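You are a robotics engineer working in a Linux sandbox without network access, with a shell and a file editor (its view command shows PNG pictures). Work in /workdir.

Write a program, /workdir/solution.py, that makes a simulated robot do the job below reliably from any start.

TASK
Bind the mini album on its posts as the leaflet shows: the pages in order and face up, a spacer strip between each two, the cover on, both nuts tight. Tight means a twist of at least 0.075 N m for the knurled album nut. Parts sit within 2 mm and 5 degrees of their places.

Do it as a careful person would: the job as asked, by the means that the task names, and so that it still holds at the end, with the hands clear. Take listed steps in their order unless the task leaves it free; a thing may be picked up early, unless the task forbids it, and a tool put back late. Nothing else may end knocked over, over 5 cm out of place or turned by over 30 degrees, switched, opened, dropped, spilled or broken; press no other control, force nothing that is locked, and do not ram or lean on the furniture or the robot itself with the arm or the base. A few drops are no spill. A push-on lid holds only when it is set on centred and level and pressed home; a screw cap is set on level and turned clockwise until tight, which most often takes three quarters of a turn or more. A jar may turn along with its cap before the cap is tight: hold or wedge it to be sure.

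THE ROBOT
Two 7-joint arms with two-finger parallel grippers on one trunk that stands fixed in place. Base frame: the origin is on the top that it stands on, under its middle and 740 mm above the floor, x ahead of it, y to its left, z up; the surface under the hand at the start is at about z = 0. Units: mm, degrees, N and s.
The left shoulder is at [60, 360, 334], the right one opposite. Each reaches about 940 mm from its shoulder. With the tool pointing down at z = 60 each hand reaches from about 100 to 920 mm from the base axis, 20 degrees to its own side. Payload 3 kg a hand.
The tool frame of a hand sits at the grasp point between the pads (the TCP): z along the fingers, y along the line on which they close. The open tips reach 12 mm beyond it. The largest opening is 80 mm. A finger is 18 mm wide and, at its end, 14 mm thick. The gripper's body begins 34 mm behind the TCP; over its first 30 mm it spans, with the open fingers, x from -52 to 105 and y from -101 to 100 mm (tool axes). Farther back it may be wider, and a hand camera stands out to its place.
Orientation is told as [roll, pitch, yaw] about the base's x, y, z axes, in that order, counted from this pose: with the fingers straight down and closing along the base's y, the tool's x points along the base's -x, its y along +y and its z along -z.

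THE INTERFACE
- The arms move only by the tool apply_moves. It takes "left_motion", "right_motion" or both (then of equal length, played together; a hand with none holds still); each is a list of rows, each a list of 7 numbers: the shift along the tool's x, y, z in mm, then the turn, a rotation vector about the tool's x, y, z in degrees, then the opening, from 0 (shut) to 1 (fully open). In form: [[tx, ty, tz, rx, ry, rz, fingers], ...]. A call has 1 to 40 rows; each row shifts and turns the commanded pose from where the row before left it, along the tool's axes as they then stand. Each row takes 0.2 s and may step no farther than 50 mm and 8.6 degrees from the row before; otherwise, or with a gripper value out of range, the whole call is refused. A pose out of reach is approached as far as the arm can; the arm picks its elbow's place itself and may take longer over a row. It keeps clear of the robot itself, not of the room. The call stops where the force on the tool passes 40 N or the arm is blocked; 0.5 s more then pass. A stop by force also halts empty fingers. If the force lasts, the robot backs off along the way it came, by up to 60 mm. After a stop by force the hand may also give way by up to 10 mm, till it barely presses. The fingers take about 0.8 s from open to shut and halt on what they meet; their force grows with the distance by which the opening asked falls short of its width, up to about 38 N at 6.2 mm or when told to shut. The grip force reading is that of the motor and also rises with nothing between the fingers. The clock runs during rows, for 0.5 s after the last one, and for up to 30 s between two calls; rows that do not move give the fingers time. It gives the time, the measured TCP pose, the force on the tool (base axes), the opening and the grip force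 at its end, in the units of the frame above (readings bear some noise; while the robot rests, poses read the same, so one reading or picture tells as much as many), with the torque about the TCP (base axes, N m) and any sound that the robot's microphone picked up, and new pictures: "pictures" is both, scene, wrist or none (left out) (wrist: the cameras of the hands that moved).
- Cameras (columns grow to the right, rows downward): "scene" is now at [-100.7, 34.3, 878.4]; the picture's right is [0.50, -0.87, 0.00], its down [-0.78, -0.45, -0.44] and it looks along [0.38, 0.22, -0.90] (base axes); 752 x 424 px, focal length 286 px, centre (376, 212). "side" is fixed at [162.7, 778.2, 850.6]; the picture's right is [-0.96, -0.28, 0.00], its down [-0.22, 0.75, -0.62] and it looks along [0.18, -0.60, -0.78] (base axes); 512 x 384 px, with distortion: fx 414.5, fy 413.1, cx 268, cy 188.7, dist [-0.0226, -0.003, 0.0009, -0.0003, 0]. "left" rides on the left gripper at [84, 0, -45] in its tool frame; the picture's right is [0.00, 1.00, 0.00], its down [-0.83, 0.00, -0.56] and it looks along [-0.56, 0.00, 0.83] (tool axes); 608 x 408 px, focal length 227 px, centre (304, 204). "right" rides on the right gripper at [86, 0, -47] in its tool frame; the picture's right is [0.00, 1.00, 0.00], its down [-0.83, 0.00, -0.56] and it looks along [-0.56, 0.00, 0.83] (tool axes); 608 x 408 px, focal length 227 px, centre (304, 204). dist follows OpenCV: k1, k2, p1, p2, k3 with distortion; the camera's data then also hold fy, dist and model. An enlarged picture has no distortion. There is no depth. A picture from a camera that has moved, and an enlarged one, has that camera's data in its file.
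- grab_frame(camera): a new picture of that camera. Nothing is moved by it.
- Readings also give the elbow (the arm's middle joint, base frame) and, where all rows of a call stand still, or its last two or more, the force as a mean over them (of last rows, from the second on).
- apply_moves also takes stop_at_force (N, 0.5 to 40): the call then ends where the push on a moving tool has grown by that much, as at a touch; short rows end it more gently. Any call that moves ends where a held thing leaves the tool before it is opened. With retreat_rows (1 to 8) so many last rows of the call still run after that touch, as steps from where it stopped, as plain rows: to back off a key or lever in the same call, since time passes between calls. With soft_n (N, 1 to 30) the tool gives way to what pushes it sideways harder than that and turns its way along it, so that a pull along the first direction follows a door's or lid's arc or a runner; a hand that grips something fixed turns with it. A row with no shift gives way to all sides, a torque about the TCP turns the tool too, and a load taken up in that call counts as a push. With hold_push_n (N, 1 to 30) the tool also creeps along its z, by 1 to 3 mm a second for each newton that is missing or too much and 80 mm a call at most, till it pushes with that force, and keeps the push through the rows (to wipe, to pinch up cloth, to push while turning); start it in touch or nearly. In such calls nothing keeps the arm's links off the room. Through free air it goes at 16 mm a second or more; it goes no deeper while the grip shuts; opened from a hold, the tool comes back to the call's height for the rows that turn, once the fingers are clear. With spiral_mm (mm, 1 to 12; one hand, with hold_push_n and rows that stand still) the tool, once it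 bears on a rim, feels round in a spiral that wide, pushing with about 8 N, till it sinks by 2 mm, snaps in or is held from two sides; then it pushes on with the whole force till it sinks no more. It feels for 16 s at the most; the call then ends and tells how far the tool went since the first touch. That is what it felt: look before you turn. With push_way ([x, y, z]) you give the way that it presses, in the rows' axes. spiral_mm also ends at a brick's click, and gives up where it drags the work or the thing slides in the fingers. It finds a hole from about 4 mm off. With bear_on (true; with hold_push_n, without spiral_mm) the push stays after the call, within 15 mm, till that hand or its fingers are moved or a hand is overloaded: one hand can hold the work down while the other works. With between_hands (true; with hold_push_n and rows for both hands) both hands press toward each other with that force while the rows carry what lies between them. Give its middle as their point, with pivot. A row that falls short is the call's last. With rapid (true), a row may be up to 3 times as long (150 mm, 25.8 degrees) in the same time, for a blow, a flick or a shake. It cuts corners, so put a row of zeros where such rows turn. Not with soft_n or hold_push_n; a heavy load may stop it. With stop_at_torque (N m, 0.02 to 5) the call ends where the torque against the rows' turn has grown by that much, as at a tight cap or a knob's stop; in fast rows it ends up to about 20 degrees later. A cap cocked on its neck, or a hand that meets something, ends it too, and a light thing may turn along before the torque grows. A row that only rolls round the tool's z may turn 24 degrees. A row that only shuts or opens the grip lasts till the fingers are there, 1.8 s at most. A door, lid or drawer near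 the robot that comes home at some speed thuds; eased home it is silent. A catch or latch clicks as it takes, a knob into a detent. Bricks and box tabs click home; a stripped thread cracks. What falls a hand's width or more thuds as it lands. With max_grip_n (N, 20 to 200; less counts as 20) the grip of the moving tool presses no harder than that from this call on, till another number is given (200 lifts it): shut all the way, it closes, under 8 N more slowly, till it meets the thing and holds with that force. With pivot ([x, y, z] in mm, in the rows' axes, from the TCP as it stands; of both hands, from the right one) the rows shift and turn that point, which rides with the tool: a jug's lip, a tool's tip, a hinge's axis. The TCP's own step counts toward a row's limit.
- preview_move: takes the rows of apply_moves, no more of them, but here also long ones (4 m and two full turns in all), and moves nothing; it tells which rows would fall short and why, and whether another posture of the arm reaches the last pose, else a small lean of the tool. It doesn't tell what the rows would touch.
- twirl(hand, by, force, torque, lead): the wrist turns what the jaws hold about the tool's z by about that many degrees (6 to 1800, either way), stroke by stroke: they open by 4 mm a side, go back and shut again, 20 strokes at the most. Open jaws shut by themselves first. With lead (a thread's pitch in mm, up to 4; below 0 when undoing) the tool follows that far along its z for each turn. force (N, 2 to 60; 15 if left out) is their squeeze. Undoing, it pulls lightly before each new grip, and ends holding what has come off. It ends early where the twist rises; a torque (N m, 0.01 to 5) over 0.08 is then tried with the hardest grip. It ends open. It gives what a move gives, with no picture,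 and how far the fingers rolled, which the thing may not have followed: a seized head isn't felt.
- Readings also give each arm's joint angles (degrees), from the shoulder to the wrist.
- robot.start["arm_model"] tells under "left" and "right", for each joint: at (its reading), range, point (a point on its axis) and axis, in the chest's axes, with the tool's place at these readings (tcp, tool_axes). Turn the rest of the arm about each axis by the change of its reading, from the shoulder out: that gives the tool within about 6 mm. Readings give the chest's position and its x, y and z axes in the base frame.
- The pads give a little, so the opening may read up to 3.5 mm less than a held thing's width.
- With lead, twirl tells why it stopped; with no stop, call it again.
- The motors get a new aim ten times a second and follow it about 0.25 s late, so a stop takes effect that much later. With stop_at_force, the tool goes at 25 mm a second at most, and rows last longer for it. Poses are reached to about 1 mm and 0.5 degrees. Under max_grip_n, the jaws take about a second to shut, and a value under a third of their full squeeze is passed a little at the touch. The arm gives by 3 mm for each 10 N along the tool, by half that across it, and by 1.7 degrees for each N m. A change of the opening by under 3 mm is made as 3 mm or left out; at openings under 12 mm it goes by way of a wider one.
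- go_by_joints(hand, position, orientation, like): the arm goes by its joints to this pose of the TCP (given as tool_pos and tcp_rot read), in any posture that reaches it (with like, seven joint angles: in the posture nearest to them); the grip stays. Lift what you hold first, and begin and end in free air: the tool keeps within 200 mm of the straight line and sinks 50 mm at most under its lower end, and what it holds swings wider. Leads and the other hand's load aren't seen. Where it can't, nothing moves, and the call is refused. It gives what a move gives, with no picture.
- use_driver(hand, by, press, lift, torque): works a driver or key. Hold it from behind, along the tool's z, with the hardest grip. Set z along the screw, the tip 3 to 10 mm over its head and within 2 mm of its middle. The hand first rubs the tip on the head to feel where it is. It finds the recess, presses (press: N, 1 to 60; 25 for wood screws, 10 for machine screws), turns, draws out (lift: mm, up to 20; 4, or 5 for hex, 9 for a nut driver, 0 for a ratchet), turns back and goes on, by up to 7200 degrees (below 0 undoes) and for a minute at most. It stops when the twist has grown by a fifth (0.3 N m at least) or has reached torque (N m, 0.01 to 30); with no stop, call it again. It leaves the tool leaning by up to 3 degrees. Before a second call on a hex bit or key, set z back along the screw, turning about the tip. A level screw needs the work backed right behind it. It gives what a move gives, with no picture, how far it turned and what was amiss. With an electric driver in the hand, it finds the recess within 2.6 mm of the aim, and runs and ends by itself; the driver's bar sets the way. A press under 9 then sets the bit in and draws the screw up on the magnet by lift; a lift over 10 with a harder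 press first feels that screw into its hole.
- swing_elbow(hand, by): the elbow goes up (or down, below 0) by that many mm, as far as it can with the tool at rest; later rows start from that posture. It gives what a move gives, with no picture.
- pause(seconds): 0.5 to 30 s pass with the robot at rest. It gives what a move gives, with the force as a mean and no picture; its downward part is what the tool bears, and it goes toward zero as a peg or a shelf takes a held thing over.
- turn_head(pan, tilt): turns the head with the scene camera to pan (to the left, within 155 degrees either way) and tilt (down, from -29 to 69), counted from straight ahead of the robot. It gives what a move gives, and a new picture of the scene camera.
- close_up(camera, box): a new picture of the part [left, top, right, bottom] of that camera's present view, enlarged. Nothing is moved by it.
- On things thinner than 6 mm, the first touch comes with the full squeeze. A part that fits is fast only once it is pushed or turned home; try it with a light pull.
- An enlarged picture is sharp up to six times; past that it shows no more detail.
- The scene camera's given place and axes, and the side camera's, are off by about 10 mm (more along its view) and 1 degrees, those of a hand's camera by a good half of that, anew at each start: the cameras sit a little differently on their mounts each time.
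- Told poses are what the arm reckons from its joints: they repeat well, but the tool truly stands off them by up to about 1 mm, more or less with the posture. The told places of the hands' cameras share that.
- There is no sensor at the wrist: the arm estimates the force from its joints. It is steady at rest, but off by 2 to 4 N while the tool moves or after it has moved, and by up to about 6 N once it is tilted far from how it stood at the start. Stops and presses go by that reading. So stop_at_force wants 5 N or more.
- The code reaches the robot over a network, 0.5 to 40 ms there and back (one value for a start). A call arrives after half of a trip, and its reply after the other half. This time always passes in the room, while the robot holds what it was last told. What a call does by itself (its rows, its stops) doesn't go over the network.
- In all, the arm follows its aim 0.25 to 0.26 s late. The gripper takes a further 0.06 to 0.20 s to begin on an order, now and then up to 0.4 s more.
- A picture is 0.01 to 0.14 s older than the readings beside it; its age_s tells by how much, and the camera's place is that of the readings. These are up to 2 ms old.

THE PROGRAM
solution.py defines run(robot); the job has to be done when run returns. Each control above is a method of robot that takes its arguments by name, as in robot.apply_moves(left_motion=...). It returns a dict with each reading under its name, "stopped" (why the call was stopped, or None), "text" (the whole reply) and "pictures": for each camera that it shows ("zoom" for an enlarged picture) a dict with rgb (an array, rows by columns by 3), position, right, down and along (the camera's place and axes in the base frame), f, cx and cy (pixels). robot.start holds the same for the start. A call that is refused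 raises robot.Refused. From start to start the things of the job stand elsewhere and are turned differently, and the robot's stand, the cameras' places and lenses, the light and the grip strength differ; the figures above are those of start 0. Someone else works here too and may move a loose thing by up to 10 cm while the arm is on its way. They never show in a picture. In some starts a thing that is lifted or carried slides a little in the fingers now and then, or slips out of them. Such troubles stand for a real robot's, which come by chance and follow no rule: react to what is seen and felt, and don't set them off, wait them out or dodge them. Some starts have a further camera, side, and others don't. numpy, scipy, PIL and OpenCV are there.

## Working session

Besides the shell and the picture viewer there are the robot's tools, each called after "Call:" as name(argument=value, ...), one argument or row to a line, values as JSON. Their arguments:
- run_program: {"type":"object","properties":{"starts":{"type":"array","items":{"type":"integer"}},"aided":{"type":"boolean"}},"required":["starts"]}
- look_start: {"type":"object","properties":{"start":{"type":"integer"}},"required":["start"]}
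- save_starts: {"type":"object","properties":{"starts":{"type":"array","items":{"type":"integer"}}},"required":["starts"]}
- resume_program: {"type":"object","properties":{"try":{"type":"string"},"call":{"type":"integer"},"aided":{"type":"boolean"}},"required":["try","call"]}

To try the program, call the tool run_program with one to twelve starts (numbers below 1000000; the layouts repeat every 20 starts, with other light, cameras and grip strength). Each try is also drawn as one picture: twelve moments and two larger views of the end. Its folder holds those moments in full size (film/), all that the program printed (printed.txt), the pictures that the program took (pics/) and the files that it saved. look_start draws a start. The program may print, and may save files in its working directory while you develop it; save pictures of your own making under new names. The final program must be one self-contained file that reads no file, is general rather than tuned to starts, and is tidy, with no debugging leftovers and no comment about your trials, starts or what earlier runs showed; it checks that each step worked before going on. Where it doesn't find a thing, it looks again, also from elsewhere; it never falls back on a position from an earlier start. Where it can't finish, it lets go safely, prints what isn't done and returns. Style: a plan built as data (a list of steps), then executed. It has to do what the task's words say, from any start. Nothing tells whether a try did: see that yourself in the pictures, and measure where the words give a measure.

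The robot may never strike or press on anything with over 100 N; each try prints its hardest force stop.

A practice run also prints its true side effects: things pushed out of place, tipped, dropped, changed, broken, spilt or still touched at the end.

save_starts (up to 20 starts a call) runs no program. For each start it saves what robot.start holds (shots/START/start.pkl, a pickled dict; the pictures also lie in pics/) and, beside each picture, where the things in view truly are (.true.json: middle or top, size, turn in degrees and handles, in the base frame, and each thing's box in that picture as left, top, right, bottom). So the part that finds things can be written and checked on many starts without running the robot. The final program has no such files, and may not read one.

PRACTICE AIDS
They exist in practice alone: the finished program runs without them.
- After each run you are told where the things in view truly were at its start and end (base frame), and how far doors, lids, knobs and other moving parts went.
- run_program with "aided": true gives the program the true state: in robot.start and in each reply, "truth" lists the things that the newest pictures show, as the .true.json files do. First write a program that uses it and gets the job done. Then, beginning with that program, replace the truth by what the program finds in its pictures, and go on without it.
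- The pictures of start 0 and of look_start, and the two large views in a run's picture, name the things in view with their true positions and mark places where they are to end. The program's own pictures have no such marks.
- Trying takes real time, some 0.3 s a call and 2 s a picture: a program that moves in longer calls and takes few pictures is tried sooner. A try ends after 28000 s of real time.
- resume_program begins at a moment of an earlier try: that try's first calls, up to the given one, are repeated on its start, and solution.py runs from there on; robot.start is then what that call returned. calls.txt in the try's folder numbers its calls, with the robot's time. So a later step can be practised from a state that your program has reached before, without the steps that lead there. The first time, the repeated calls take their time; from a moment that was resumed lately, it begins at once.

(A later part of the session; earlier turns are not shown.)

```bash
cd /workdir && cat src/p3_job.py | head -520
```

```text
# --------------------------------------------------------------------------------- job

Load = namedtuple("Load", "name pose")
Pick = namedtuple("Pick", "key arm grip rest")
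LOOK_RISE, PULL, LEAST_WIDTH = 62.0, 44.0, 10.0
NUT_GRIP, NUT_FOOT, NUT_CLEARANCE = 4.0, (0, 0, -NUT_HEIGHT), 2 * NUT_RADIUS + 12
# Degrees and N m. Weaker fingers slip before the first twist is reached; the last is still tight.
TWIRLS = [(360, 0.15), (720, 0.15), (720, 0.15), (720, 0.15), (360, 0.15),
          (360, 0.125), (360, 0.125), (360, 0.105), (720, 0.105), (360, 0.105)]
CALIBRATION_VIEWS = [
    ((0, 0, 70), (0, 0, 90)), ((0, 35, 60), (0, 30, 90)), ((-55, 10, 60), (0, 0, 90)),
    ((50, 10, 60), (0, 0, 90)), ((0, -15, 80), (0, -20, 90)), ((0, -30, 150), (0, 0, 90)),
    ((0, 0, 70), (0, 0, 175)), ((5, 0, 70), (0, 0, 0)), ((0, 0, 70), (0, 0, -90)),
]


class Grip(namedtuple("Grip", "offset height lean yaw on_trinket", defaults=[False])):
    """Where a hand takes a part, in the part's frame: by its edges, or by the trinket on a page."""

    @property
    def pose(self):
        return tool_frame((self.on_trinket * (TRINKET_X + PAGE.hole_x), self.offset, self.height),
                          (0, self.lean, self.yaw))

    @property
    def spot(self):
        """What grips have in common whose fingers come down in the same places."""
        return self.offset, self.yaw % 180, self.on_trinket

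    def opening(self, name):
        return 52 if self.on_trinket else size_of(name)[0] + 14

    def holds(self, name, width):
        return LEAST_WIDTH < width < 45 if self.on_trinket else abs(width - size_of(name)[0] + 1) < 3.5


def extent(name):
    """The corners of the box around a part, in its own frame."""
    plate = KINDS[name].plate
    if plate is None:
        return corners((-NUT_RADIUS, NUT_RADIUS), (-NUT_RADIUS, NUT_RADIUS), (-NUT_HEIGHT, 0))
    return corners((-plate.half_width, plate.half_width), (-HALF_LENGTH, HALF_LENGTH), (-plate.thickness, 0))


def size_of(name):
    return np.ptp(extent(name), axis=0)


def between_pads(name, pose):
    """A part's pose in the tool's axes, centred and squared as the shutting pads leave it."""
    across = pose[:3, 0] if name != "nut" else np.cross(pose[:3, 2], np.cross((0, 1, 0), pose[:3, 2]))
    turn = np.eye(4)
    turn[:3, :3] = Rotation.from_rotvec(np.cross(across, (0, np.sign(across[1]), 0))).as_matrix()
    pose = turn @ pose
    return frame((0, -pose[1, 3], 0)) @ pose


def body_meets(hand, points):
    """Whether the gripper's body comes down on any of the points."""
    local = within(hand, points[..., None, :])
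    low, high = (extreme(HAND.reshape(2, -1, 3), 1) + (0, 0, 1) for extreme in (np.min, np.max))
    return np.any(np.all(local < high, -1) & np.all(local[..., :2] > low[:, :2], -1))


def fingers_meet(hand, opening, points):
    """How far short of that pose the fingers come down on one of the points."""
    local = within(hand, points)
    return np.max(TIP - local[:, 2], where=in_finger(local, opening, 1) & (np.abs(local[:, 0]) < 11), initial=0)


def sight_blocked(hand, spot, points):
    """Whether the hand camera's line of sight to a spot passes under any of the points."""
    gaps = points[:, None] - np.linspace(spot, placed(hand, CAMERA), 20)
    return np.any((np.linalg.norm(gaps[..., :2], axis=-1) < 5) & (gaps[..., 2] > 0))


class Job:
    def __init__(self, robot):
        self.robot = robot
        self.left, self.right = Arm(robot, "left"), Arm(robot, "right")
        self.overview = None
        self.board = None
        self.album = None
        self.order = None
        self.stack = []
        self.nuts_on = []
        self.known = {name: [] for name in KINDS}
        self.rests = {}
        self.blocked_picks, self.bad_spots, self.vain_pulls = set(), set(), 0

    # ---- getting about

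    @property
    def floor(self):
        return self.board.height if self.board else 0.0

    def album_top(self):
        """Points all over the top of the album: on the stack, its trinket, and the posts or their nuts."""
        if self.album is None:
            return np.zeros((0, 3))
        stack = grid(np.linspace(-1, 1, 10) * PAGE.half_width - PAGE.hole_x,
                     np.linspace(-1, 1, 20) * HALF_LENGTH, self.stack_height).reshape(-1, 3)
        stack[:, 2] += TRINKET_HEIGHT * np.all(np.abs(stack[:, :2] - (TRINKET_X, 0)) < TRINKET_RADIUS, 1)
        caps = [circle((0, side * HOLE_Y, self.stack_height + NUT_HEIGHT + 2), NUT_RADIUS, 12) if side in self.nuts_on
                else circle((0, side * HOLE_Y, POST_HEIGHT - 2), POST_RADIUS, 4) for side in (-1, 1)]
        return placed(self.album, np.vstack([stack, np.vstack(caps)[:, :3]]))

    def clear(self, arm, way, load=None, over_album=True):
        """Whether the hand keeps off the leaflet, the board and the album, and a load from over the album."""
        if self.board is None:
            return True
        album = self.album_top()
        for start, end in zip(way, way[1:]):
            step = step_between(start, end)
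            for share in np.linspace(0, 1, 7)[1:]:
                pose = nudged(start, np.r_[0, 0, 0, step[3:] * share])
                pose[:3, 3] += share * (end[:3, 3] - start[:3, 3])
                hand = placed(pose, HAND)
                leaflet = self.board.high[0] + 12 + 0.55 * hand[:, 2]
                if np.any(hand[:, 0] > leaflet) or hand[:, 2].min() < self.floor + 16 or body_meets(pose, album):
                    return False
                if load and not over_album and self.over_album(load.name, pose @ load.pose):
                    return False
        return True

    def over_album(self, name, pose, margin=8):
        low, high = extent(name)[[0, -1]]
        local = within(self.album, placed(pose, grid(np.linspace(low[0], high[0], 4), np.linspace(low[1], high[1], 6))))
        return np.any((np.abs(local[..., 0] + PAGE.hole_x) < PAGE.half_width + margin)
                      & (np.abs(local[..., 1]) < HALF_LENGTH + margin))

    def route(self, arm, goal, before=(), after=(), load=None):
        """A way to the goal that the arm can go: up, across and down. None if there is none."""
        start = before[-1] if before else arm.pose
        height = self.floor + (66 if load else 80)
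        up, over = at_least(start, height), at_least(goal, height)
        if not self.clear(arm, [over, goal, *after]):
            return None
        lane = self.board.middle[0] + 65 if self.board else 400
        ys = up[1, 3], over[1, 3]
        hubs = [[], [np.clip(360 * arm.outward, min(ys), max(ys))], ys]
        turn = wrapped(heading(over) - heading(up))
        turns = [turn] + [turn - np.copysign(360, turn)] * int(abs(turn) > 25)
        ways = [[up, *sweep([up, *(frame((lane, y, max(up[2, 3], over[2, 3]))) for y in hub), over], by), goal]
                for by in turns for hub in hubs]
        ways = [way for way in ways if self.clear(arm, way)]
        if load:
            ways.sort(key=lambda way: not self.clear(arm, way, load, over_album=False))
        for way in ways:
            fine, possible = arm.preview([*before, *way, *after])
            if fine or not possible:
                return way if fine else None
        return None

    def travel(self, arm, goal):
        """Goes to the goal with an empty hand, if it can. Tells whether it got there."""
        self.make_room(arm)
        way = self.route(arm, goal)
        return way is not None and not arm.follow(way)

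    def make_room(self, arm):
        """Parks the other arm, and sees to it that this one starts from a good posture."""
        self.park(self.right if arm is self.left else self.left)
        if arm is self.left and arm.twisted:
            self.park(arm)
        elif arm is self.right and (arm.twisted or arm.parked):
            self.get_ready(arm)

    def get_ready(self, arm):
        """Brings the hand to where the upper arm stands upright, and untwists the arm there."""
        ready = tool_frame((410, -110 * arm.outward, 280), (0, 0, -45 * arm.outward))
        if not arm.parked:
            way = self.route(arm, ready)
            if way is None or arm.follow(way):
                self.lift_clear(arm)
            if arm.twisted:
                arm.raise_elbow()
        if arm.parked or arm.twisted:
            arm.go_by_joints(ready)

    def lift_clear(self, arm):
        """Lifts the hand high enough to go by its joints, aslant where it can't rise straight."""
        for ahead in (0, 40, 40, 40):
            if arm.pose[2, 3] > self.floor + 150:
                return
            arm.follow([frame((ahead, 0, 0)) @ at_least(arm.pose, self.floor + 170)], 15, stop_at_force=10)
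        if arm.pose[2, 3] < self.floor + 150:
            raise Unfinished(f"the {arm.side} hand can't rise from the board")

    def park(self, arm):
        if arm.parked:
            return
        if arm.twisted or arm.pose[2, 3] < 330:
            self.get_ready(arm)
        goal = tool_frame((330, 620 * arm.outward, 300), (0, 0, 45 * arm.outward))
        if not arm.go_by_joints(goal):
            way = self.route(arm, goal)
            if way is None or arm.follow(way):
                raise Unfinished(f"the {arm.side} arm finds no way out of the work area")
        arm.parked = True

    # ---- preparing

    def withdraw_hands(self):
        for arm in (self.left, self.right):
            high = at_least(arm.pose, 350)
            arm.follow([frame((-30, 0, 0)) @ high, frame((min(0, 420 - high[0, 3]), 0, 0)) @ high])
        self.park(self.left)

    def survey(self):
        for y in (120, -50, 280):
            if self.travel(self.right, tool_frame((380, y, 300), (0, 25, 0))):
                self.overview = self.right.look()
                board = Board(self.overview)
                if board.found:
                    self.board = board
                    self.remember(self.overview, KINDS)
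                    debug(f"  board {board.low} {board.high}")  #D
                    if any(self.known[name] for name in PAGE_COLOURS):
                        return
        raise Unfinished("the craft board with the parts was not found")

    def read_leaflet(self):
        x, y = self.board.middle
        for back, aside, height, pitch in ((30, 0, 280, -45), (0, -70, 270, -45), (50, 60, 250, -50), (0, 0, 330, -38)):
            if self.travel(self.right, tool_frame((x + back, min(y + aside, 230), height), (0, pitch, 0))):
                self.order = leaflet_order(self.right.look(), self.board)
                if self.order:
                    print("The leaflet's order:", ", ".join(self.order))
                    return
        raise Unfinished("the leaflet could not be read")

    def calibrate(self, side):
        """Finds how a hand camera sits, by looking at one page from several sides."""
        arm = getattr(self, side)
        handy = np.array([370, 330 if arm is self.left else -20])
        pages = sorted((name for name in PAGE_COLOURS if self.known[name]),
                       key=lambda name: np.linalg.norm(self.known[name][0][:2, 3] - handy))
        self.make_room(arm)
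        for name in (pages[:1] + pages)[:4]:
            views, poses = [], []
            page = self.where(name)
            spot = frame(page[:3, 3])
            for offset, rpy in CALIBRATION_VIEWS:
                if self.travel(arm, spot @ tool_frame(offset, rpy)):
                    view = arm.look(placed(page, extent(name)), margin=12)
                    pose = self.sight(view, name, page, (spot[2, 3] - self.floor,))
                    if pose is not None:
                        views.append(view)
                        poses.append(pose)
            self.known[name] = poses[-1:]
            if len(views) >= 4:
                mount, miss, doubt = solve_mount(views, poses)
                if miss < 1.2 and doubt < 1:
                    arm.mount = mount
                    if arm is self.right:
                        self.overview.mount = mount
                        self.board = Board(self.overview)
                        self.remember(self.overview, KINDS)
                    return
        raise Unfinished(f"the {side} hand's camera could not be calibrated")

    def find_album(self):
        """The back has the cover's paper; its posts tell it from the cover."""
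        for _ in range(2):
            for back in sorted(self.known["cover"], key=lambda pose: hole_contrast(self.overview, COVER, pose)):
                back = turned_toward(levelled(back), np.eye(4))
                views = self.album_views(back @ frame((COVER.hole_x, 0, 0)))
                if len(views) < 2:
                    continue
                starts = [raised(back, rise) for rise in (0, -5, 5, -10, -15)]
                back = levelled(best_fit(views, [plate_outline(COVER, holes=False)], starts,
                                         (8, 8, 8, 0.5, 0.5, 4), (6, 4, 2, 1, 0.6)).pose)
                starts = [back @ frame(rpy=(0, 0, yaw)) @ frame((COVER.hole_x, y, 0))
                          for y in (0, -4, 4, -8, 8) for yaw in (0, 180)]
                posts = best_fit(views, [posts_outline(0)], starts, (3, 4, 0.01, 0.01, 0.01, 3), (3, 2, 1, 0.6), 0.8)
                debug(f"  back {show(back)} posts {show(posts.pose)} s {posts.support:.2f}")  #D
                debug_draw("album", views, [(posts_outline(0), posts.pose), (plate_outline(COVER, False), back)])  #D
                if posts.support > 0.6:
                    self.album = posts.pose
                    self.board.height = back[2, 3] - BACK_THICKNESS
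                    self.forget("cover", back)
                    self.note_rests()
                    return
            self.known["cover"] = []
            self.where("cover")
        raise Unfinished("the album back with its posts was not found")

    def note_rests(self):
        """Where the parts lie at first, others can be laid down later."""
        risers = [frame((*pose[:2, 3], self.floor + RISER_HEIGHT), (0, 0, heading(turned_toward(pose, self.album))))
                  for name in PAGE_COLOURS + ["cover"] for pose in self.known[name]]
        self.rests = {name: risers for name in KINDS}
        self.rests["nut"] = [frame((*pose[:2, 3], self.floor)) for pose in self.known["nut"] + risers]

    # ---- keeping track of the loose parts

    def heights(self, name):
        """Where a stray part's top may be, above the board: on it, half way up the album, or on the stack."""
        top = BACK_THICKNESS + self.stack_height + size_of(name)[2]
        return 6, 20, max(top, 34)

    def may_lie(self, name, pose):
        """Whether a part can lie there: in front of the leaflet, and high up only on the album."""
        aloft = self.album is not None and pose[2, 3] > self.floor + 30 and not self.over_album(name, pose, 30)
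        return pose[0, 3] < self.board.high[0] + 20 and not aloft

    def sightings(self, view, name, expected=None, heights=(10,)):
        """The poses of the loose parts of that kind in a picture, the surest first."""
        found = []
        for height in heights:
            top = TopView(view, self.floor + height, self.board, expected)
            found += top.sightings(name, 8 if name in ("spacer", "nut") else 4)
        poses, bound = [], [self.nut_at(side, self.stack_height) for side in self.nuts_on if name == "nut"]
        for sighting in sorted(found, key=lambda sighting: -sighting.support):
            if self.may_lie(name, sighting.pose) and not any(same_thing(view, sighting.pose, p) for p in bound + poses):
                poses.append(sighting.pose)
        return poses if name in ("spacer", "nut", "cover") else poses[:1]

    def remember(self, view, names, heights=(10,)):
        for name in names:
            found = self.sightings(view, name, heights=heights)
            if found:
                self.known[name] = found
            debug(f"  seen {name}: " + " | ".join(show(pose) for pose in found))  #D

    def sight(self, view, name, expected, heights):
        """The pose of the part of that kind that a picture shows nearest to where it is expected."""
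        found = self.sightings(view, name, expected, heights)
        return min(found, key=lambda pose: np.linalg.norm(pose[:3, 3] - expected[:3, 3]), default=None)

    def forget(self, name, pose):
        self.known[name] = [other for other in self.known[name] if not near(other, pose, 25)]

    def where(self, name):
        """Where a loose part of that kind was last seen. Looks for one if none is known."""
        x, y = self.board.middle
        lookouts = [(self.right, 30, -50, 300), (self.left, 50, 270, 300), (self.right, 30, -260, 300),
                    (self.right, 60, -50, 190), (self.right, 60, -250, 190), (self.left, 70, 130, 190),
                    (self.left, 70, 300, 190), (self.right, -40, -130, 230), (self.left, 0, 400, 260)]
        for arm, ahead, aside, height in lookouts:
            if self.known[name]:
                break
            if self.travel(arm, tool_frame((x + ahead, y + aside, height), (0, 25, 0))):
                self.remember(arm.look(), [name], heights=self.heights(name))
        if not self.known[name]:
            raise Unfinished(f"no loose {name} was found")
        return self.known[name][0]

    # ---- picking up and putting down

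    def as_gripped(self, name, pose, grip):
        """The pose that the hand goes by. It rolls with a part only where there is room below the lower edge."""
        plate = KINDS[name].plate
        if plate is None:
            pose = pose @ frame(rpy=(0, 0, -heading(pose)))
        if tilt(pose) < 2.5:
            return levelled(pose)
        if plate is None or grip.on_trinket:
            return pose
        roll, sag = np.degrees(np.arcsin(pose[2, 0])), plate.half_width * abs(pose[2, 0])
        room = placed(pose, (0, grip.offset, -plate.thickness))[2] - sag - self.floor
        upright = name == "spacer" or (room < 4 and abs(roll) < 20)
        return raised(pose @ frame(rpy=(0, roll, 0)), -sag) if upright else pose

    def hand_on(self, name, pose, grip):
        return self.as_gripped(name, pose, grip) @ grip.pose

    def grip_costs(self, name, pose, direct):
        """The grips for that kind of part, each with how awkward it is."""
        if name == "nut":
            return {Grip(0, NUT_GRIP, 0, yaw): abs(yaw - 90) / 90 for yaw in (90, 135, 45, 0, 180, -45, -90, -135)}
        depth, leans = (1.5, (0,)) if direct else (3.0, (0, 15, 30, -10, 42))
        offsets = (0, -9, 9, -43, 43) if name == "spacer" else (0, -15, 15, -28, 28)
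        if not direct:
            offsets += (-25, 25, -54, 54) if name == "spacer" and self.over_album(name, pose) else (-50, 50)
        costs = {Grip(offset, TIP - size_of(name)[2] - depth, lean, yaw): abs(offset) / 30
                 for lean, offset, yaw in product(leans, offsets, (90, -90))}
        if not direct and name in TRINKET_PAGES:
            costs.update({Grip(0, TIP - 1, lean, yaw, on_trinket=True): 2.0 if yaw % 180 else 1.0
                          for lean, yaw in product((0, 15, -15), (0, 180, 90, -90))})
        return {grip: cost + abs(grip.lean) / 12 + abs(wrapped(heading(pose) + grip.yaw - 45)) / 400
                for grip, cost in costs.items()}

    def grips(self, name, pose, direct, view):
        """The grips that may fit a part where it lies, the most promising first."""
        if len(self.bad_spots) > (1 if direct else 4) or (direct and tilt(pose) > 12):
            return []
        album, costs = self.album_top(), {}
        grey = None if view is None else board_grey(view, self.board)
        beside = size_of(name)[0] / 2 + np.linspace(3, 21, 8)
        prints = grid(np.linspace(-10, 10, 9), np.r_[-beside, beside], TIP - 2)
        for grip, cost in self.grip_costs(name, pose, direct).items():
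            hand = self.hand_on(name, pose, grip)
            short = fingers_meet(hand, grip.opening(name), album)
            hidden = name == "nut" and sight_blocked(raised(hand, 20), placed(pose, (0, 0, -3)), album)
            if short >= 6 or hidden or grip.spot in self.bad_spots:
                continue
            costs[grip] = cost + short
            if view is not None and not grip.on_trinket:
                points = placed(hand, prints)
                costs[grip] += 8 * np.mean(stands_out(*tones(view.colours(points), grey)) * view.shows(points))
        return sorted(costs, key=costs.get)

    def free_rests(self, name):
        taken = [pose for poses in self.known.values() for pose in poses]
        room = 50 if name == "nut" else 60
        return [rest for rest in self.rests[name] if not any(near(rest, pose, room) for pose in taken)]

    def choose(self, name, pose, target, verdicts, view):
        """An arm and a grip with which the part gets to its target, or else to a free rest.

        What is found out about each grip is kept in verdicts.
        """
        rests = sorted(self.free_rests(name), key=lambda rest: np.linalg.norm(rest[:2, 3] - (350, 0)))[:2]
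        for arm, direct in ((self.right, True), (self.left, False), (self.right, False)):
            for grip in self.grips(name, pose, direct, view):
                key, load = (arm.side, direct, grip), Load(name, np.linalg.inv(grip.pose))
                if key not in verdicts:
                    yaws = (0, 180, -20, 160) if name == "spacer" else (0, -25, 25, 180)
                    goals = target(load) if direct else [rest @ frame((0, 0, size_of(name)[2]), (0, 0, yaw)) @ grip.pose
                                                         for rest in rests for yaw in yaws]
                    goal = self.reachable_goal(arm, self.hand_on(name, pose, grip), load, goals)
                    verdicts[key] = None if goal is None else Pick(key, arm, grip, None if direct else goal @ load.pose)
                if verdicts[key]:
                    debug(f"  choice {key[:2] + tuple(map(float, grip))} {arm.reply[arm.side + '_joint angles']}")  #D
                    return verdicts[key]
        return None

    def reachable_goal(self, arm, hand, load, goals):
        """The first of the goals to which the arm can carry what it grips at that pose."""
        above, goals = raised(hand, LOOK_RISE), [goal for goal in goals if arm.might_reach(goal)]
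        if not (goals and arm.might_reach(hand) and arm.might_reach(above)):
            return None
        self.make_room(arm)
        way = self.route(arm, above, after=[hand])
        return next((goal for goal in goals if way and self.route(arm, goal, before=[*way, hand], load=load)), None)

    def fetch(self, name, target):
        """Ends with the part in the right hand, held so that it can go to its target."""
        for _ in range(4):
            pick = self.pick_up(name, target)
            if pick.rest is None:
                return
            self.put_down(pick.arm, pick.rest)
        raise Mishap("no good grip was found")

    def approach(self, name, target):
        """Brings a hand over the part. Gives the grip chosen, the part's pose and the picture of it."""
        pose, verdicts = at_least(self.where(name), self.floor + size_of(name)[2]), dict.fromkeys(self.blocked_picks)
        pick = self.choose(name, pose, target, verdicts, None)
        for number in range(6):
            if pick is None:
                self.forget(name, pose)
                self.blocked_picks, self.bad_spots = set(), set()
                self.pull_free(name, pose)
                raise Mishap(f"no grip fits the {name} where it lies")
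            arm, before, hand = pick.arm, pick, self.hand_on(name, pose, pick.grip)
            arm.opening = FULL_OPENING
            if not self.travel(arm, raised(hand, LOOK_RISE)):
                self.blocked_picks.add(pick.key)
                raise Mishap("the way to it was blocked")
            seen, view = self.look_at(arm, name, pose)
            stayed, pose = near(seen, pose, 20, 15), seen
            if not stayed:
                verdicts, self.bad_spots = {}, set()
            elif not arm.preview([raised(self.hand_on(name, pose, pick.grip), rise) for rise in (45, 20, 0)])[0]:
                debug(f"  no way down {arm.reply[arm.side + '_joint angles']}")  #D
                verdicts[pick.key] = None
            elif number:
                return pick, pose, view
            pick = self.choose(name, pose, target, verdicts, view)
            if pick is before and near(arm.pose, raised(hand, LOOK_RISE), 10):
                return pick, pose, view
        raise Mishap(f"no hand got over the {name}")

    def ways_out(self, name, pose):
        """Shifts that may free a part and keep it on the board: away from the album, or along its own length."""
        x, y, _ = within(self.album, pose[:3, 3])
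        at_end = abs(y) - HALF_LENGTH > max(0, abs(x + PAGE.hole_x) - PAGE.half_width)
        away = self.album[:2, 1] * np.sign(y) if at_end else self.album[:2, 0] * np.sign(x)
        along = turned_toward(pose, self.album)[:2, 1] * np.sign(y)
        ways = [away] * int(self.over_album(name, pose, margin=55)) + [along, -along]
        ends = np.clip(pose[:2, 3] + PULL * np.array(ways), self.board.low + 16, self.board.high - 16)
        shifts = [np.r_[shift, 0] for shift in ends - pose[:2, 3] if np.linalg.norm(shift) > 10]
        return np.roll(shifts, -self.vain_pulls, 0)

    def pull_free(self, name, pose):
        """Gets a hand over a part that no grip fits, and draws it a little way out."""
        for shift, arm, turn in product(self.ways_out(name, pose), (self.right, self.left), (180, 0, 90, -90)):
            ahead, bearing = shift / np.linalg.norm(shift), np.degrees(np.arctan2(shift[1], shift[0]))
            hand = tool_frame(pose[:3, 3] + 3 * ahead + (0, 0, TIP), (0, 0, bearing + turn))
            above, end = raised(hand, LOOK_RISE), frame(shift) @ hand
            way = [hand, end, raised(end, self.floor + TIP + 3 - end[2, 3]), raised(end, 120)]
            if (turn % 180 and fingers_meet(hand, 0, self.album_top()) > 5) or not arm.might_reach(hand):
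                continue
            self.make_room(arm)
            arm.opening = FULL_OPENING
            if self.route(arm, above, after=way) and self.travel(arm, above):
                if near(self.look_at(arm, name, pose)[0], pose, 4):
                    self.forget(name, pose)
                    self.pull(arm, name, pose, shift)
                    self.look_for_fallen(arm, name, frame(shift) @ pose)
                    self.vain_pulls += any(near(other, pose, 8) for other in self.known[name])
                return

    def pull(self, arm, name, pose, shift):
        """Presses the shut fingertips on the part below and moves them, as long as they stay on it."""
        arm.jaws(0)
        arm.follow([raised(arm.pose, 45 - LOOK_RISE)], 15)
        for _ in range(3):
            if arm.lower(arm.pose[2, 3] - TIP - self.floor + 2, 6) < pose[2, 3] - self.floor + 12:
                break
            arm.follow([raised(arm.pose, 3), frame(4 * shift / np.linalg.norm(shift)) @ raised(arm.pose, 3)])
        debug(f"  pull {name} from {show(pose)} by {shift.round()} hand {show(arm.pose)} {arm.side}")  #D
        for _ in range(4):
            if arm.pose[2, 3] - TIP > self.floor + size_of(name)[2] / 2:
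                arm.follow([frame(shift / 4) @ arm.pose], 2, hold_push_n=5)
```

```bash
cd /workdir && sed -n 520,1043p src/p3_job.py
```

```text
                arm.follow([frame(shift / 4) @ arm.pose], 2, hold_push_n=5)
        debug(f"  pulled hand {show(arm.pose)} F {arm.reply[arm.side + '_force']}")  #D

    def look_at(self, arm, name, pose):
        """Finds the part again from close by. Gives its pose and the picture."""
        view = arm.look(placed(pose, extent(name)), margin=12)
        seen = self.sight(view, name, pose, (pose[2, 3] - self.floor,))
        if seen is None:
            view = arm.look()
            seen = self.sight(view, name, pose, self.heights(name))
        self.forget(name, pose)
        if seen is None:
            raise Mishap(f"the {name} is not where it was")
        seen = turned_toward(seen, pose) if name == "spacer" else seen
        debug(f"  look {name} {show(seen)}" + truth_of(name, seen))  #D
        self.forget(name, seen)
        self.known[name].insert(0, seen)
        return seen, view

    def pick_up(self, name, target):
        pick, pose, view = self.approach(name, target)
        arm, grip, thickness = pick.arm, pick.grip, size_of(name)[2]
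        arm.opening = grip.opening(name)
        arm.follow([raised(self.hand_on(name, pose, grip), rise) for rise in (45, 20)], 25)
        close = arm.look(placed(pose, extent(name)))
        if name == "nut":
            above_board = pose[2, 3] - thickness - self.floor
            start = along_ray(view, pose, -above_board) if abs(above_board) < 4 else pose
            pose, share = fit([close], nut_outline, start, (3, 3, 3, 0.5, 0.5, 0.01), (2, 1, 0.6, 0.4))
        else:
            pose, _ = best_fit([view, close], outlines_of(name), [pose], (3, 3, 4, 3, 3, 3), (3, 2, 1, 0.6))
            share = max(support([close], outline, pose) for outline in outlines_of(name))
        debug(f"  close {name} {show(pose)} s {share:.2f}" + truth_of(name, pose))  #D
        debug_draw("pick_" + name, [view, close], [(outlines_of(name)[0], pose)])  #D
        if share < 0.5:
            arm.rise(LOOK_RISE - 20)
            raise Mishap(f"the {name} has moved")
        self.take_hold(arm, name, self.as_gripped(name, pose, grip), grip)
        self.carry(arm, [raised(arm.pose, 25)], 10)
        return pick

    def take_hold(self, arm, name, pose, grip):
        """Shuts the fingers on a part, if they get far enough down beside it."""
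        arm.settle(raised(pose @ grip.pose, 13), 0.5 if name == "nut" else 1.0, 1.0)
        flat = name != "nut" and pose[2, 3] - size_of(name)[2] < self.floor + 2.5
        for _ in range(2):
            arm.descend(raised(pose @ grip.pose, -1.5 * flat))
            tips = within(pose, placed(arm.pose, corners((-6, 6), (0,), (TIP,))))
            overlap = TRINKET_HEIGHT * grip.on_trinket - tips[:, 2].min()
            if overlap > (5 if name == "nut" else 1.5):
                arm.jaws(0)
                break
        debug(f"  grip overlap {overlap:.1f} width {arm.width} hand {show(arm.pose)}")  #D
        if not grip.holds(name, arm.width):
            arm.jaws(grip.opening(name))
            arm.rise(LOOK_RISE)
            self.bad_spots.add(grip.spot)
            raise Mishap(f"the fingers did not get hold of the {name}")
        self.forget(name, pose)
        self.blocked_picks, self.bad_spots, self.vain_pulls = set(), set(), 0
        held = np.linalg.inv(arm.pose) @ pose
        arm.load = Load(name, held if grip.on_trinket else between_pads(name, held))

    def carry(self, arm, way, pace=25):
        stopped = arm.follow(way, pace)
        self.check_load(arm)
        if stopped:
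            raise Mishap("the move ended early: " + stopped)

    def carry_to(self, arm, goal, via=(), pace=25):
        """Carries the load to the goal, by way of the given poses if the arm can."""
        for first, *after in ([*via, goal], [goal]):
            way = self.route(arm, first, after=after, load=arm.load)
            if way:
                return self.carry(arm, way + after, pace)
        raise Mishap("there is no way with this grip")

    def check_load(self, arm):
        if "left the tool" in (arm.reply["stopped"] or "") or arm.width < LEAST_WIDTH:
            self.lost(arm)

    def lost(self, arm):
        name, last = arm.load.name, arm.pose @ arm.load.pose
        debug(f"  LOST {name} at {show(last)} t {arm.reply['time']}")  #D
        arm.load = None
        arm.jaws(FULL_OPENING)
        self.look_for_fallen(arm, name, last)
        raise Slip(f"the {name} slipped out of the fingers")

    def look_for_fallen(self, arm, name, last):
        """Looks for a part below the place where the hand last had it."""
        arm.follow([at_least(arm.pose, self.floor + 90)], 25)
        arm.opening = FULL_OPENING
        for back, rpy in product((0, 50), ((0, 25, 0), (0, 10, 0), (0, 10, 90), (0, 25, -90))):
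            spot = tool_frame((*last[:2, 3], self.floor + 170), rpy) @ frame((-40 + back, 0, 0))
            if self.travel(arm, spot):
                view = arm.look()
                pose = self.sight(view, name, last, self.heights(name))
                debug_draw("lost_" + name, [view], [] if pose is None else [(outlines_of(name)[0], pose)])  #D
                debug("  fell to " + ("?" if pose is None else show(pose)) + truth_of(name, last))  #D
                if pose is not None:
                    self.forget(name, pose)
                    self.known[name].insert(0, pose)
                return

    def measure_load(self, arm, enough=0.7):
        """Finds how the part sits in the fingers."""
        name, expected = arm.load.name, arm.pose @ arm.load.pose
        points = placed(expected, extent(name))
        views = [arm.look(points)]
        if name == "nut":
            views[0].finger_margin = -0.5
        else:
            far = points[np.argsort(within(arm.pose, points)[:, 0])[:4]]
            views.append(arm.look(np.vstack([far, far + 0.35 * (expected[:3, 3] - far.mean(0))])))
        slides = sorted(product((0, -7, 7, -15, 15), (0, -2.5, 2.5), (0, -6, 6, -14, 14)),
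                        key=lambda slide: np.abs(slide) @ (1, 2, 1))
        starts = [arm.pose @ frame((x, 0, TIP - 3 + z), (0, pitch, 0)) @ frame((0, 0, 3 - TIP)) @ arm.load.pose
                  for x, z, pitch in slides]
        slack = (5, 5, 3, 8, 8, 5)
        rough = best_fit(views, outlines_of(name), starts, slack, (4, 2, 1, 0.6, 0.4))
        pose, share = max(rough, best_fit(views, outlines_of(name), [rough.pose], slack, (2.5, 1.5, 1, 0.6, 0.4)),
                          key=lambda result: result.support)
        debug(f"  held {name} s {share:.2f} change {step_between(expected, pose).round(2)} at {show(pose)}" + truth_of(name, pose))  #D
        debug_draw("held_" + name, views, [(outlines_of(name)[0], pose)])  #D
        if share < enough:
            arm.follow([arm.pose])
            self.check_load(arm)
            raise Mishap(f"the {name} can't be made out in the fingers")
        arm.load = Load(name, np.linalg.inv(arm.pose) @ pose)
        return pose

    def put_down(self, arm, place):
        """Lays the load down at that pose, or lower, unless something else lies there."""
        name = arm.load.name
        self.carry_to(arm, raised(place @ np.linalg.inv(arm.load.pose), 25))
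        try:
            self.measure_load(arm)
        except Mishap:
            if arm.load is None:
                raise
        goal = raised(place @ np.linalg.inv(arm.load.pose), 12)
        if not (arm.preview([goal, raised(goal, -12)])[0] and self.clear(arm, [arm.pose, goal, raised(goal, -12)])):
            goal = raised(arm.pose, -10)
        self.carry(arm, [goal], 10)
        for _ in range(3):
            lowest = placed(arm.pose @ arm.load.pose, extent(name))[:, 2].min()
            if arm.lower(lowest - self.floor + 2, 6) < RISER_HEIGHT + 4.5:
                pose = levelled(arm.pose @ arm.load.pose)
                self.let_go(arm)
                return self.known[name].insert(0, pose)
        self.carry(arm, [raised(arm.pose, 20)], 10)
        raise Mishap("the place to lay it down is taken")

    def let_go(self, arm):
        name, arm.load = arm.load.name, None
        arm.rise(0.6)
        arm.jaws(size_of(name)[0] + 10)
        arm.follow([raised(arm.pose, 15), at_least(raised(arm.pose, 15), self.floor + 80)], 15)
        arm.opening = FULL_OPENING

    def set_aside(self, arm):
        """Frees a hand that still holds something."""
        if arm.load is None:
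            return
        name = arm.load.name
        arm.follow([at_least(arm.pose, self.floor + 76)], 10)
        for rest in sorted(self.free_rests(name), key=lambda rest: np.linalg.norm(rest[:3, 3] - arm.pose[:3, 3])):
            place = turned_toward(rest, arm.pose @ arm.load.pose) @ frame((0, 0, size_of(name)[2]))
            with suppress(Mishap):
                self.put_down(arm, place)
            if arm.load is None:
                return
        arm.lower(arm.pose[2, 3] - self.floor - TIP, 6)
        self.let_go(arm)

    def persist(self, attempt, times=24):
        for _ in range(times):
            try:
                return attempt()
            except Mishap as mishap:
                print("  Trying again:", mishap)
                for arm in (self.left, self.right):
                    self.set_aside(arm)
                if not isinstance(mishap, Slip):
                    self.find_album_again()
        raise Unfinished("it went wrong too often")

    # ---- threading the parts

    @property
    def stack_height(self):
        return sum(size_of(name)[2] for name in self.stack)

    def seat(self, name):
        plate = KINDS[name].plate
        return self.album @ frame((-plate.hole_x, 0, self.stack_height + plate.thickness))

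    def album_views(self, album):
        """Two pictures along the posts, from either side of their line."""
        arm, views = self.right, []
        arm.opening = FULL_OPENING
        album = turned_toward(album, np.eye(4))
        points = placed(album, np.vstack([corners((-46, 9), (-HALF_LENGTH, HALF_LENGTH), (self.stack_height,)),
                                          corners((0,), (-HOLE_Y, HOLE_Y), (POST_HEIGHT,))]))
        for x in (-30, 32):
            for y in (0, -20, -40):
                if self.travel(arm, album @ tool_frame((x, y, POST_HEIGHT + 38), (0, 0, 90))):
                    views.append(arm.look(points, margin=8))
                    break
        return views

    def measure_posts(self, views, height):
        posts = fit(views, posts_outline(height), self.album, (0.7, 0.7, 0.01, 0.01, 0.01, 0.7), (2, 1.2, 0.7, 0.5))
        debug(f"  posts {show(posts.pose)} s {posts.support:.2f}" + truth_of("back", posts.pose))  #D
        if posts.support > 0.45:
            self.album = posts.pose

    def find_album_again(self):
        """The board lies loose, so a hand that met it may have shifted it."""
        plate, views = KINDS[self.stack[-1]].plate if self.stack else COVER, self.album_views(self.album)
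        top = frame((-plate.hole_x, 0, self.stack_height))
        starts = [self.album @ frame((*shift, 0)) @ top
                  for shift in sorted(product((0, -5, 5, -10, 10), repeat=2), key=np.linalg.norm)]
        pose, share = best_fit(views, [plate_outline(plate, holes=False)], starts,
                               (4, 4, 0.3, 0.1, 0.1, 2), (3, 2, 1, 0.6), 0.75)
        debug(f"  again {len(views)} s {share:.2f} moved {step_between(self.album, pose @ np.linalg.inv(top)).round(1)}")  #D
        if len(views) == 2 and share > 0.7:
            x, y, _ = within(self.album, placed(pose @ np.linalg.inv(top), (0, 0, 0)))
            self.album = self.album @ frame((x, y, 0), (0, 0, heading(pose) - heading(self.album)))
            self.measure_posts(views, self.stack_height)

    def bind(self, name):
        self.persist(lambda: self.try_to_bind(name))
        self.stack.append(name)

    def bind_page(self, number):
        self.bind(self.order[number])

    def try_to_bind(self, name):
        def seated_hand(load):
            seat = self.seat(name)
            seats = [seat, seat @ frame(rpy=(0, 0, 180))] if name == "spacer" else [seat]
            hands = [seat @ np.linalg.inv(load.pose) for seat in seats]
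            return [raised(hand, 2) for hand in hands if abs(wrapped(heading(hand) - 90)) < 90]

        self.fetch(name, seated_hand)
        try:
            self.thread(name)
        except Slip:
            if self.top_part(name) is None:
                raise
            self.known[name] = [pose for pose in self.known[name] if not near(pose, self.seat(name), 40)]
        self.check_seated(name)

    def thread(self, name):
        arm, thickness = self.right, size_of(name)[2]
        seat = self.seat(name)
        if name == "spacer" and abs(wrapped(heading(seat @ np.linalg.inv(arm.load.pose)) - 90)) > 90:
            seat = seat @ frame(rpy=(0, 0, 180))
        travel = POST_HEIGHT - self.stack_height
        holes = corners([KINDS[name].plate.hole_x], (-HOLE_Y, HOLE_Y), [-thickness])

        def hand_at(gap):
            return raised(seat, travel + gap) @ np.linalg.inv(arm.load.pose)

        aside = np.clip(within(self.album, (arm.pose @ arm.load.pose)[:3, 3])[1], -115, 115)
        beside_posts = [frame(self.album[:3, :3] @ (-15, y, 0)) @ hand_at(9) for y in (aside, 0)]
        self.carry_to(arm, hand_at(9), via=beside_posts)
        for _ in range(3):
            self.measure_load(arm)
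            if tilt(hand_at(0)) > 8 or not arm.preview([hand_at(6), hand_at(3 - travel)])[0]:
                raise Mishap(f"the {name} has shifted too far in the fingers")
            arm.settle(hand_at(7), 0.8, 0.5)
            for gap in (4, 1.5, -2, -5):
                if arm.descend(hand_at(gap)) > 2:
                    break
                debug(f"  gap {gap} off {step_between(hand_at(gap), arm.pose).round(2)}")  #D
            self.check_load(arm)
            pose = self.measure_load(arm, enough=0.55)
            ends = within(self.album, placed(pose, holes))
            debug(f"  engaged {ends.round(1).tolist()} F {arm.reply['right_force']}")  #D
            if ends[:, 2].max() < POST_HEIGHT - 3 and np.hypot(ends[:, 0], np.abs(ends[:, 1]) - HOLE_Y).max() < 2.5:
                break
            self.carry(arm, [raised(arm.pose, 14)], 6)
        else:
            raise Mishap(f"the {name}'s holes did not find the posts")
        for radius in (0.7, 1.3, None):
            gap = arm.descend(hand_at(-travel - 1.5)) - 1.5
            debug(f"  lowered gap {gap:.1f} F {arm.reply['right_force']}")  #D
            if gap < 2.5 + TRINKET_HEIGHT * (name == "spacer") or radius is None or arm.width < size_of(name)[0] - 6:
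                break
            arm.wiggle(radius)
            debug(f"  wiggled {show(arm.pose)} {arm.reply['text'].split('head pan')[-1]!r}")  #D
        self.let_go(arm)

    def top_part(self, name):
        """How far that part hangs above its seat and how it tilts, or None if it isn't on the posts."""
        plate, views = KINDS[name].plate, self.album_views(self.album)
        seat, spine = self.seat(name), frame((plate.hole_x, 0, 0))
        starts = [seat @ spine @ frame((0, 0, rise), (0, -droop, 0)) @ np.linalg.inv(spine)
                  for rise, droop in ((0, 0), (4, 0), (5, 6), (10, 12), (18, 15), (26, 15), (12, 0), (30, 0))]
        outline = plate_outline(plate, holes=False)
        pose, share = best_fit(views, [outline], starts, (1, 1, 3, 3, 3, 1), (3, 2, 1, 0.6), 0.8)
        x, y, hang = within(seat @ spine, (pose @ spine)[:3, 3])
        debug(f"  top {name} s {share:.2f} off {np.round([x, y, hang], 2)} tilt {tilt(pose):.1f}" + truth_of(name, pose))  #D
        debug_draw("top_" + name, views, [(outline, pose), (posts_outline(self.stack_height + plate.thickness), self.album)])  #D
        if share < 0.55 or np.hypot(x, y) > 3.5 or not -2 < hang < POST_HEIGHT - self.stack_height - 2:
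            return None
        grey = board_grey(self.overview, self.board)
        if (share < 0.8 or hang < -1) and not any(has_colour(view, grey, name, pose) for view in views):
            return None
        self.measure_posts(views, self.stack_height + plate.thickness + max(0, hang))
        return hang, tilt(pose)

    def check_seated(self, name):
        """Makes sure that the part lies on the stack, pressing it down if it hangs.

        What little gap is left after that, the nuts will close.
        """
        for leeway in (1.8, 1.8, 3.0, 3.0):
            top = self.top_part(name)
            if top and top[0] < leeway and top[1] < 2 * leeway:
                return
            self.press_spine()
        raise Unfinished(f"the {name} does not lie flat on the stack")

    def press_spine(self):
        arm = self.right
        arm.opening = 0
        for y in (0, -15):
            if self.travel(arm, turned_toward(self.album @ frame((6, 0, 0)), np.eye(4))
                           @ tool_frame((0, y, POST_HEIGHT + TIP + 3), (0, 0, 90))):
                arm.lower(POST_HEIGHT + 3 - self.stack_height, 9)
                arm.follow([at_least(arm.pose, self.floor + 80)], 15)
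                return

    # ---- the nuts

    def nut_at(self, side, height):
        """The pose of a nut on a post, with its underside at that height above the back."""
        return frame(placed(self.album, (0, side * HOLE_Y, height + NUT_HEIGHT)))

    def hand_on_nut(self, side, height, yaw):
        return self.nut_at(side, height) @ tool_frame((0, 0, NUT_GRIP), (0, 0, yaw))

    def screw_on(self, side):
        self.persist(lambda: self.turn_tight(side, self.set_nut_on(side), POST_HEIGHT - 1))
        self.nuts_on.append(side)

    def retighten(self, side):
        """Tightening one nut can ease the other."""
        if QUICK: return  #D
        arm = self.right
        arm.opening = NUT_CLEARANCE
        self.make_room(arm)
        yaw = self.twirling_yaw(side)
        if not self.travel(arm, self.hand_on_nut(side, self.stack_height + 15, yaw)):
            raise Unfinished("the way to the nut was blocked")
        arm.descend(self.hand_on_nut(side, self.stack_height, yaw))
        arm.settle(self.hand_on_nut(side, self.stack_height, yaw), 0.5, 0.5)
        self.turn_tight(side, yaw, self.stack_height)

    def twirling_yaw(self, side):
        """A heading of the hand over a post that leaves the wrist room for its strokes."""
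        for yaw in (90, 135, 160):
            strokes = [self.hand_on_nut(side, self.stack_height, yaw + by) for by in (0, -50, 0, 30)]
            above = self.hand_on_nut(side, POST_HEIGHT + 8, yaw)
            if self.route(self.right, above, after=strokes, load=self.right.load):
                return yaw
        return 135

    def set_nut_on(self, side):
        """Sets a nut level over the tip of a post, anew if it stands on it. Gives the hand's heading."""
        arm = self.right
        self.fetch("nut", lambda load: [self.hand_on_nut(side, POST_HEIGHT, yaw) for yaw in (90, 135)])
        yaw = self.twirling_yaw(side)
        self.carry_to(arm, self.hand_on_nut(side, POST_HEIGHT + 8, yaw), pace=10)

        def hand_at(gap):
            nut = self.nut_at(side, POST_HEIGHT + gap)
            hand = self.hand_on_nut(side, POST_HEIGHT + gap, yaw)
            return frame(placed(nut, NUT_FOOT) - placed(hand @ arm.load.pose, NUT_FOOT)) @ hand

        for gaps in ((7, 4), (1.5,)):
            self.measure_load(arm)
            x, y, z = arm.load.pose[:3, 3]
            if tilt(arm.load.pose) > 3.5 or np.hypot(x, y) > 1.5 or z > NUT_GRIP + 4:
                raise Mishap("the nut has shifted in the fingers")
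            for gap in gaps:
                self.carry(arm, [hand_at(gap)], 5)
        for _ in range(4):
            arm.settle(hand_at(1.5))
            arm.descend(hand_at(-3.5), 6)
            debug(f"  nut down {show(arm.pose @ arm.load.pose)} post {self.nut_at(side, POST_HEIGHT)[:3, 3].round(1)}")  #D
            self.check_load(arm)
            if within(self.album, placed(arm.pose @ arm.load.pose, NUT_FOOT))[2] < POST_HEIGHT - 1.3:
                return yaw
        raise Mishap("the nut does not slip over its post")

    def twirl(self, by, twist):
        """Turns the nut under the right hand. Tells whether the twist rose, and how far the fingers rolled.

        Where the arm is cramped, the strokes are short, and some headings leave no room for them at all.
        """
        arm, way, rolled = self.right, np.sign(by), 0
        headings = [heading(arm.pose) + change for change in (-15, 12, -30, 25)]
        for _ in range(8):
            stopped = arm.note(self.robot.twirl(hand=arm.side, by=float(by - way * rolled), force=15, torque=twist,
                                                lead=float(way * THREAD_PITCH))) or ""
            arm.opening, arm.load = arm.width, None
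            debug(f"  twirl {show(arm.pose)} w {arm.width} {arm.reply['text'].split('head pan')[-1]!r} T {arm.reply['right_ft_torque']}")  #D
            rolled += abs(arm.reply["fingers rolled"])
            if "no room" in stopped:
                arm.jaws(NUT_CLEARANCE)
                if not headings:
                    break
                turned = tool_frame(arm.pose[:3, 3], (0, 0, headings.pop(0)))
                arm.follow([turned])
                arm.settle(turned, 0.5, 1)
            elif stopped or rolled > abs(by) - 90 or arm.width < 2 * NUT_RADIUS + 1:
                break
        return "rose" in stopped, rolled

    def nut_height(self, side, expected):
        """How high the nut's underside stands above the back, or None if it isn't on its post."""
        arm = self.right
        for rise in (0, 20):
            if rise:
                arm.rise(rise)
            view = arm.look(placed(self.nut_at(side, expected), extent("nut")))
            view.finger_margin = 1.0
            starts = [self.nut_at(side, expected + off) for off in (0, 2, -2, 4)]
            pose, share = best_fit([view], [nut_outline], starts, (1, 1, 3, 4, 4, 1), (2.5, 1.5, 1, 0.6, 0.4), 0.75)
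            x, y, z = within(self.album, placed(pose, NUT_FOOT))
            debug(f"  nut s {share:.2f} {x:.1f} {y:.1f} {z:.1f} tilt {tilt(pose):.1f} expected {expected:.1f} stack {self.stack_height}" + truth_of("nut", pose))  #D
            debug_draw("nut", [view], [(nut_outline, pose)])  #D
            if share > 0.5 and np.hypot(x, y - side * HOLE_Y) < 3:
                return z
        return None

    def turn_tight(self, side, yaw, height):
        """Runs the nut down its post till it bears on the cover and a further twirl can't turn it."""
        arm, jams = self.right, 0
        for by, twist in TWIRLS:
            rose, rolled = self.twirl(by, twist)
            height = self.nut_height(side, max(self.stack_height, height - THREAD_PITCH * rolled / 360))
            if height is None:
                self.look_for_fallen(arm, "nut", self.nut_at(side, self.stack_height))
                raise Mishap("the nut did not take the thread")
            if QUICK: rose, rolled, height = True, 0, self.stack_height  #D
            stalled, down = rose and rolled < 45, height < self.stack_height + 3
            if stalled and down:
                arm.rise(30)
                return
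            arm.settle(self.hand_on_nut(side, height, yaw), 0.5, 0.5)
            jams = jams + 1 if stalled else 0
            if jams == 2:
                break
        if down:
            arm.rise(30)
            raise Unfinished("the nut does not come tight")
        self.take_nut_off()
        raise Mishap("the nut does not run down its post")

    def take_nut_off(self):
        arm = self.right
        for _ in range(6):
            self.twirl(-720, 0.15)
            if arm.width < 2 * NUT_RADIUS + 1:
                arm.opening, arm.load = 0, Load("nut", np.linalg.inv(tool_frame((0, 0, NUT_GRIP), (0, 0, 0))))
                return self.carry(arm, [raised(arm.pose, 12)], 5)
        arm.rise(30)
        raise Unfinished("the nut is jammed on its post")

    def clear_hands(self):
        for arm in (self.left, self.right):
            self.set_aside(arm)
            self.park(arm)


Step = namedtuple("Step", "what action arguments")


def build_plan():
    plan = [
        Step("draw the hands back", Job.withdraw_hands, ()),
        Step("find the board and the parts", Job.survey, ()),
        Step("read the leaflet", Job.read_leaflet, ()),
        Step("calibrate the right camera", Job.calibrate, ("right",)),
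        Step("calibrate the left camera", Job.calibrate, ("left",)),
        Step("find the posts", Job.find_album, ()),
    ]
    for number in range(len(PAGE_COLOURS)):
        if number:
            plan.append(Step(f"put on spacer {number}", Job.bind, ("spacer",)))
        plan.append(Step(f"put on page {number + 1}", Job.bind_page, (number,)))
    return plan + [
        Step("put on the cover", Job.bind, ("cover",)),
        Step("screw the first nut tight", Job.screw_on, (-1,)),
        Step("screw the second nut tight", Job.screw_on, (1,)),
        Step("make sure the first nut is still tight", Job.retighten, (-1,)),
        Step("clear the hands", Job.clear_hands, ()),
    ]


def run(robot):
    if debug_start(robot): return  #D
    job, plan = Job(robot), build_plan()
    for number, step in enumerate(plan):
        if debug_checkpoint(job, number): continue  #D
        print(f"Step {number + 1}: {step.what}")
        debug(f"  t {job.right.reply['time']:.0f} {job.left.reply['time']:.0f}")  #D
        try:
            step.action(job, *step.arguments)
        except (Unfinished, Mishap, robot.Refused) as trouble:
            print("Stopped:", trouble)
            print("Not done:", "; ".join(step.what for step in plan[number:]))
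            try:
                job.clear_hands()
            except (Unfinished, Mishap, robot.Refused) as trouble:
                print("The hands could not be cleared:", trouble)
            return
    print("The album is bound.")
```

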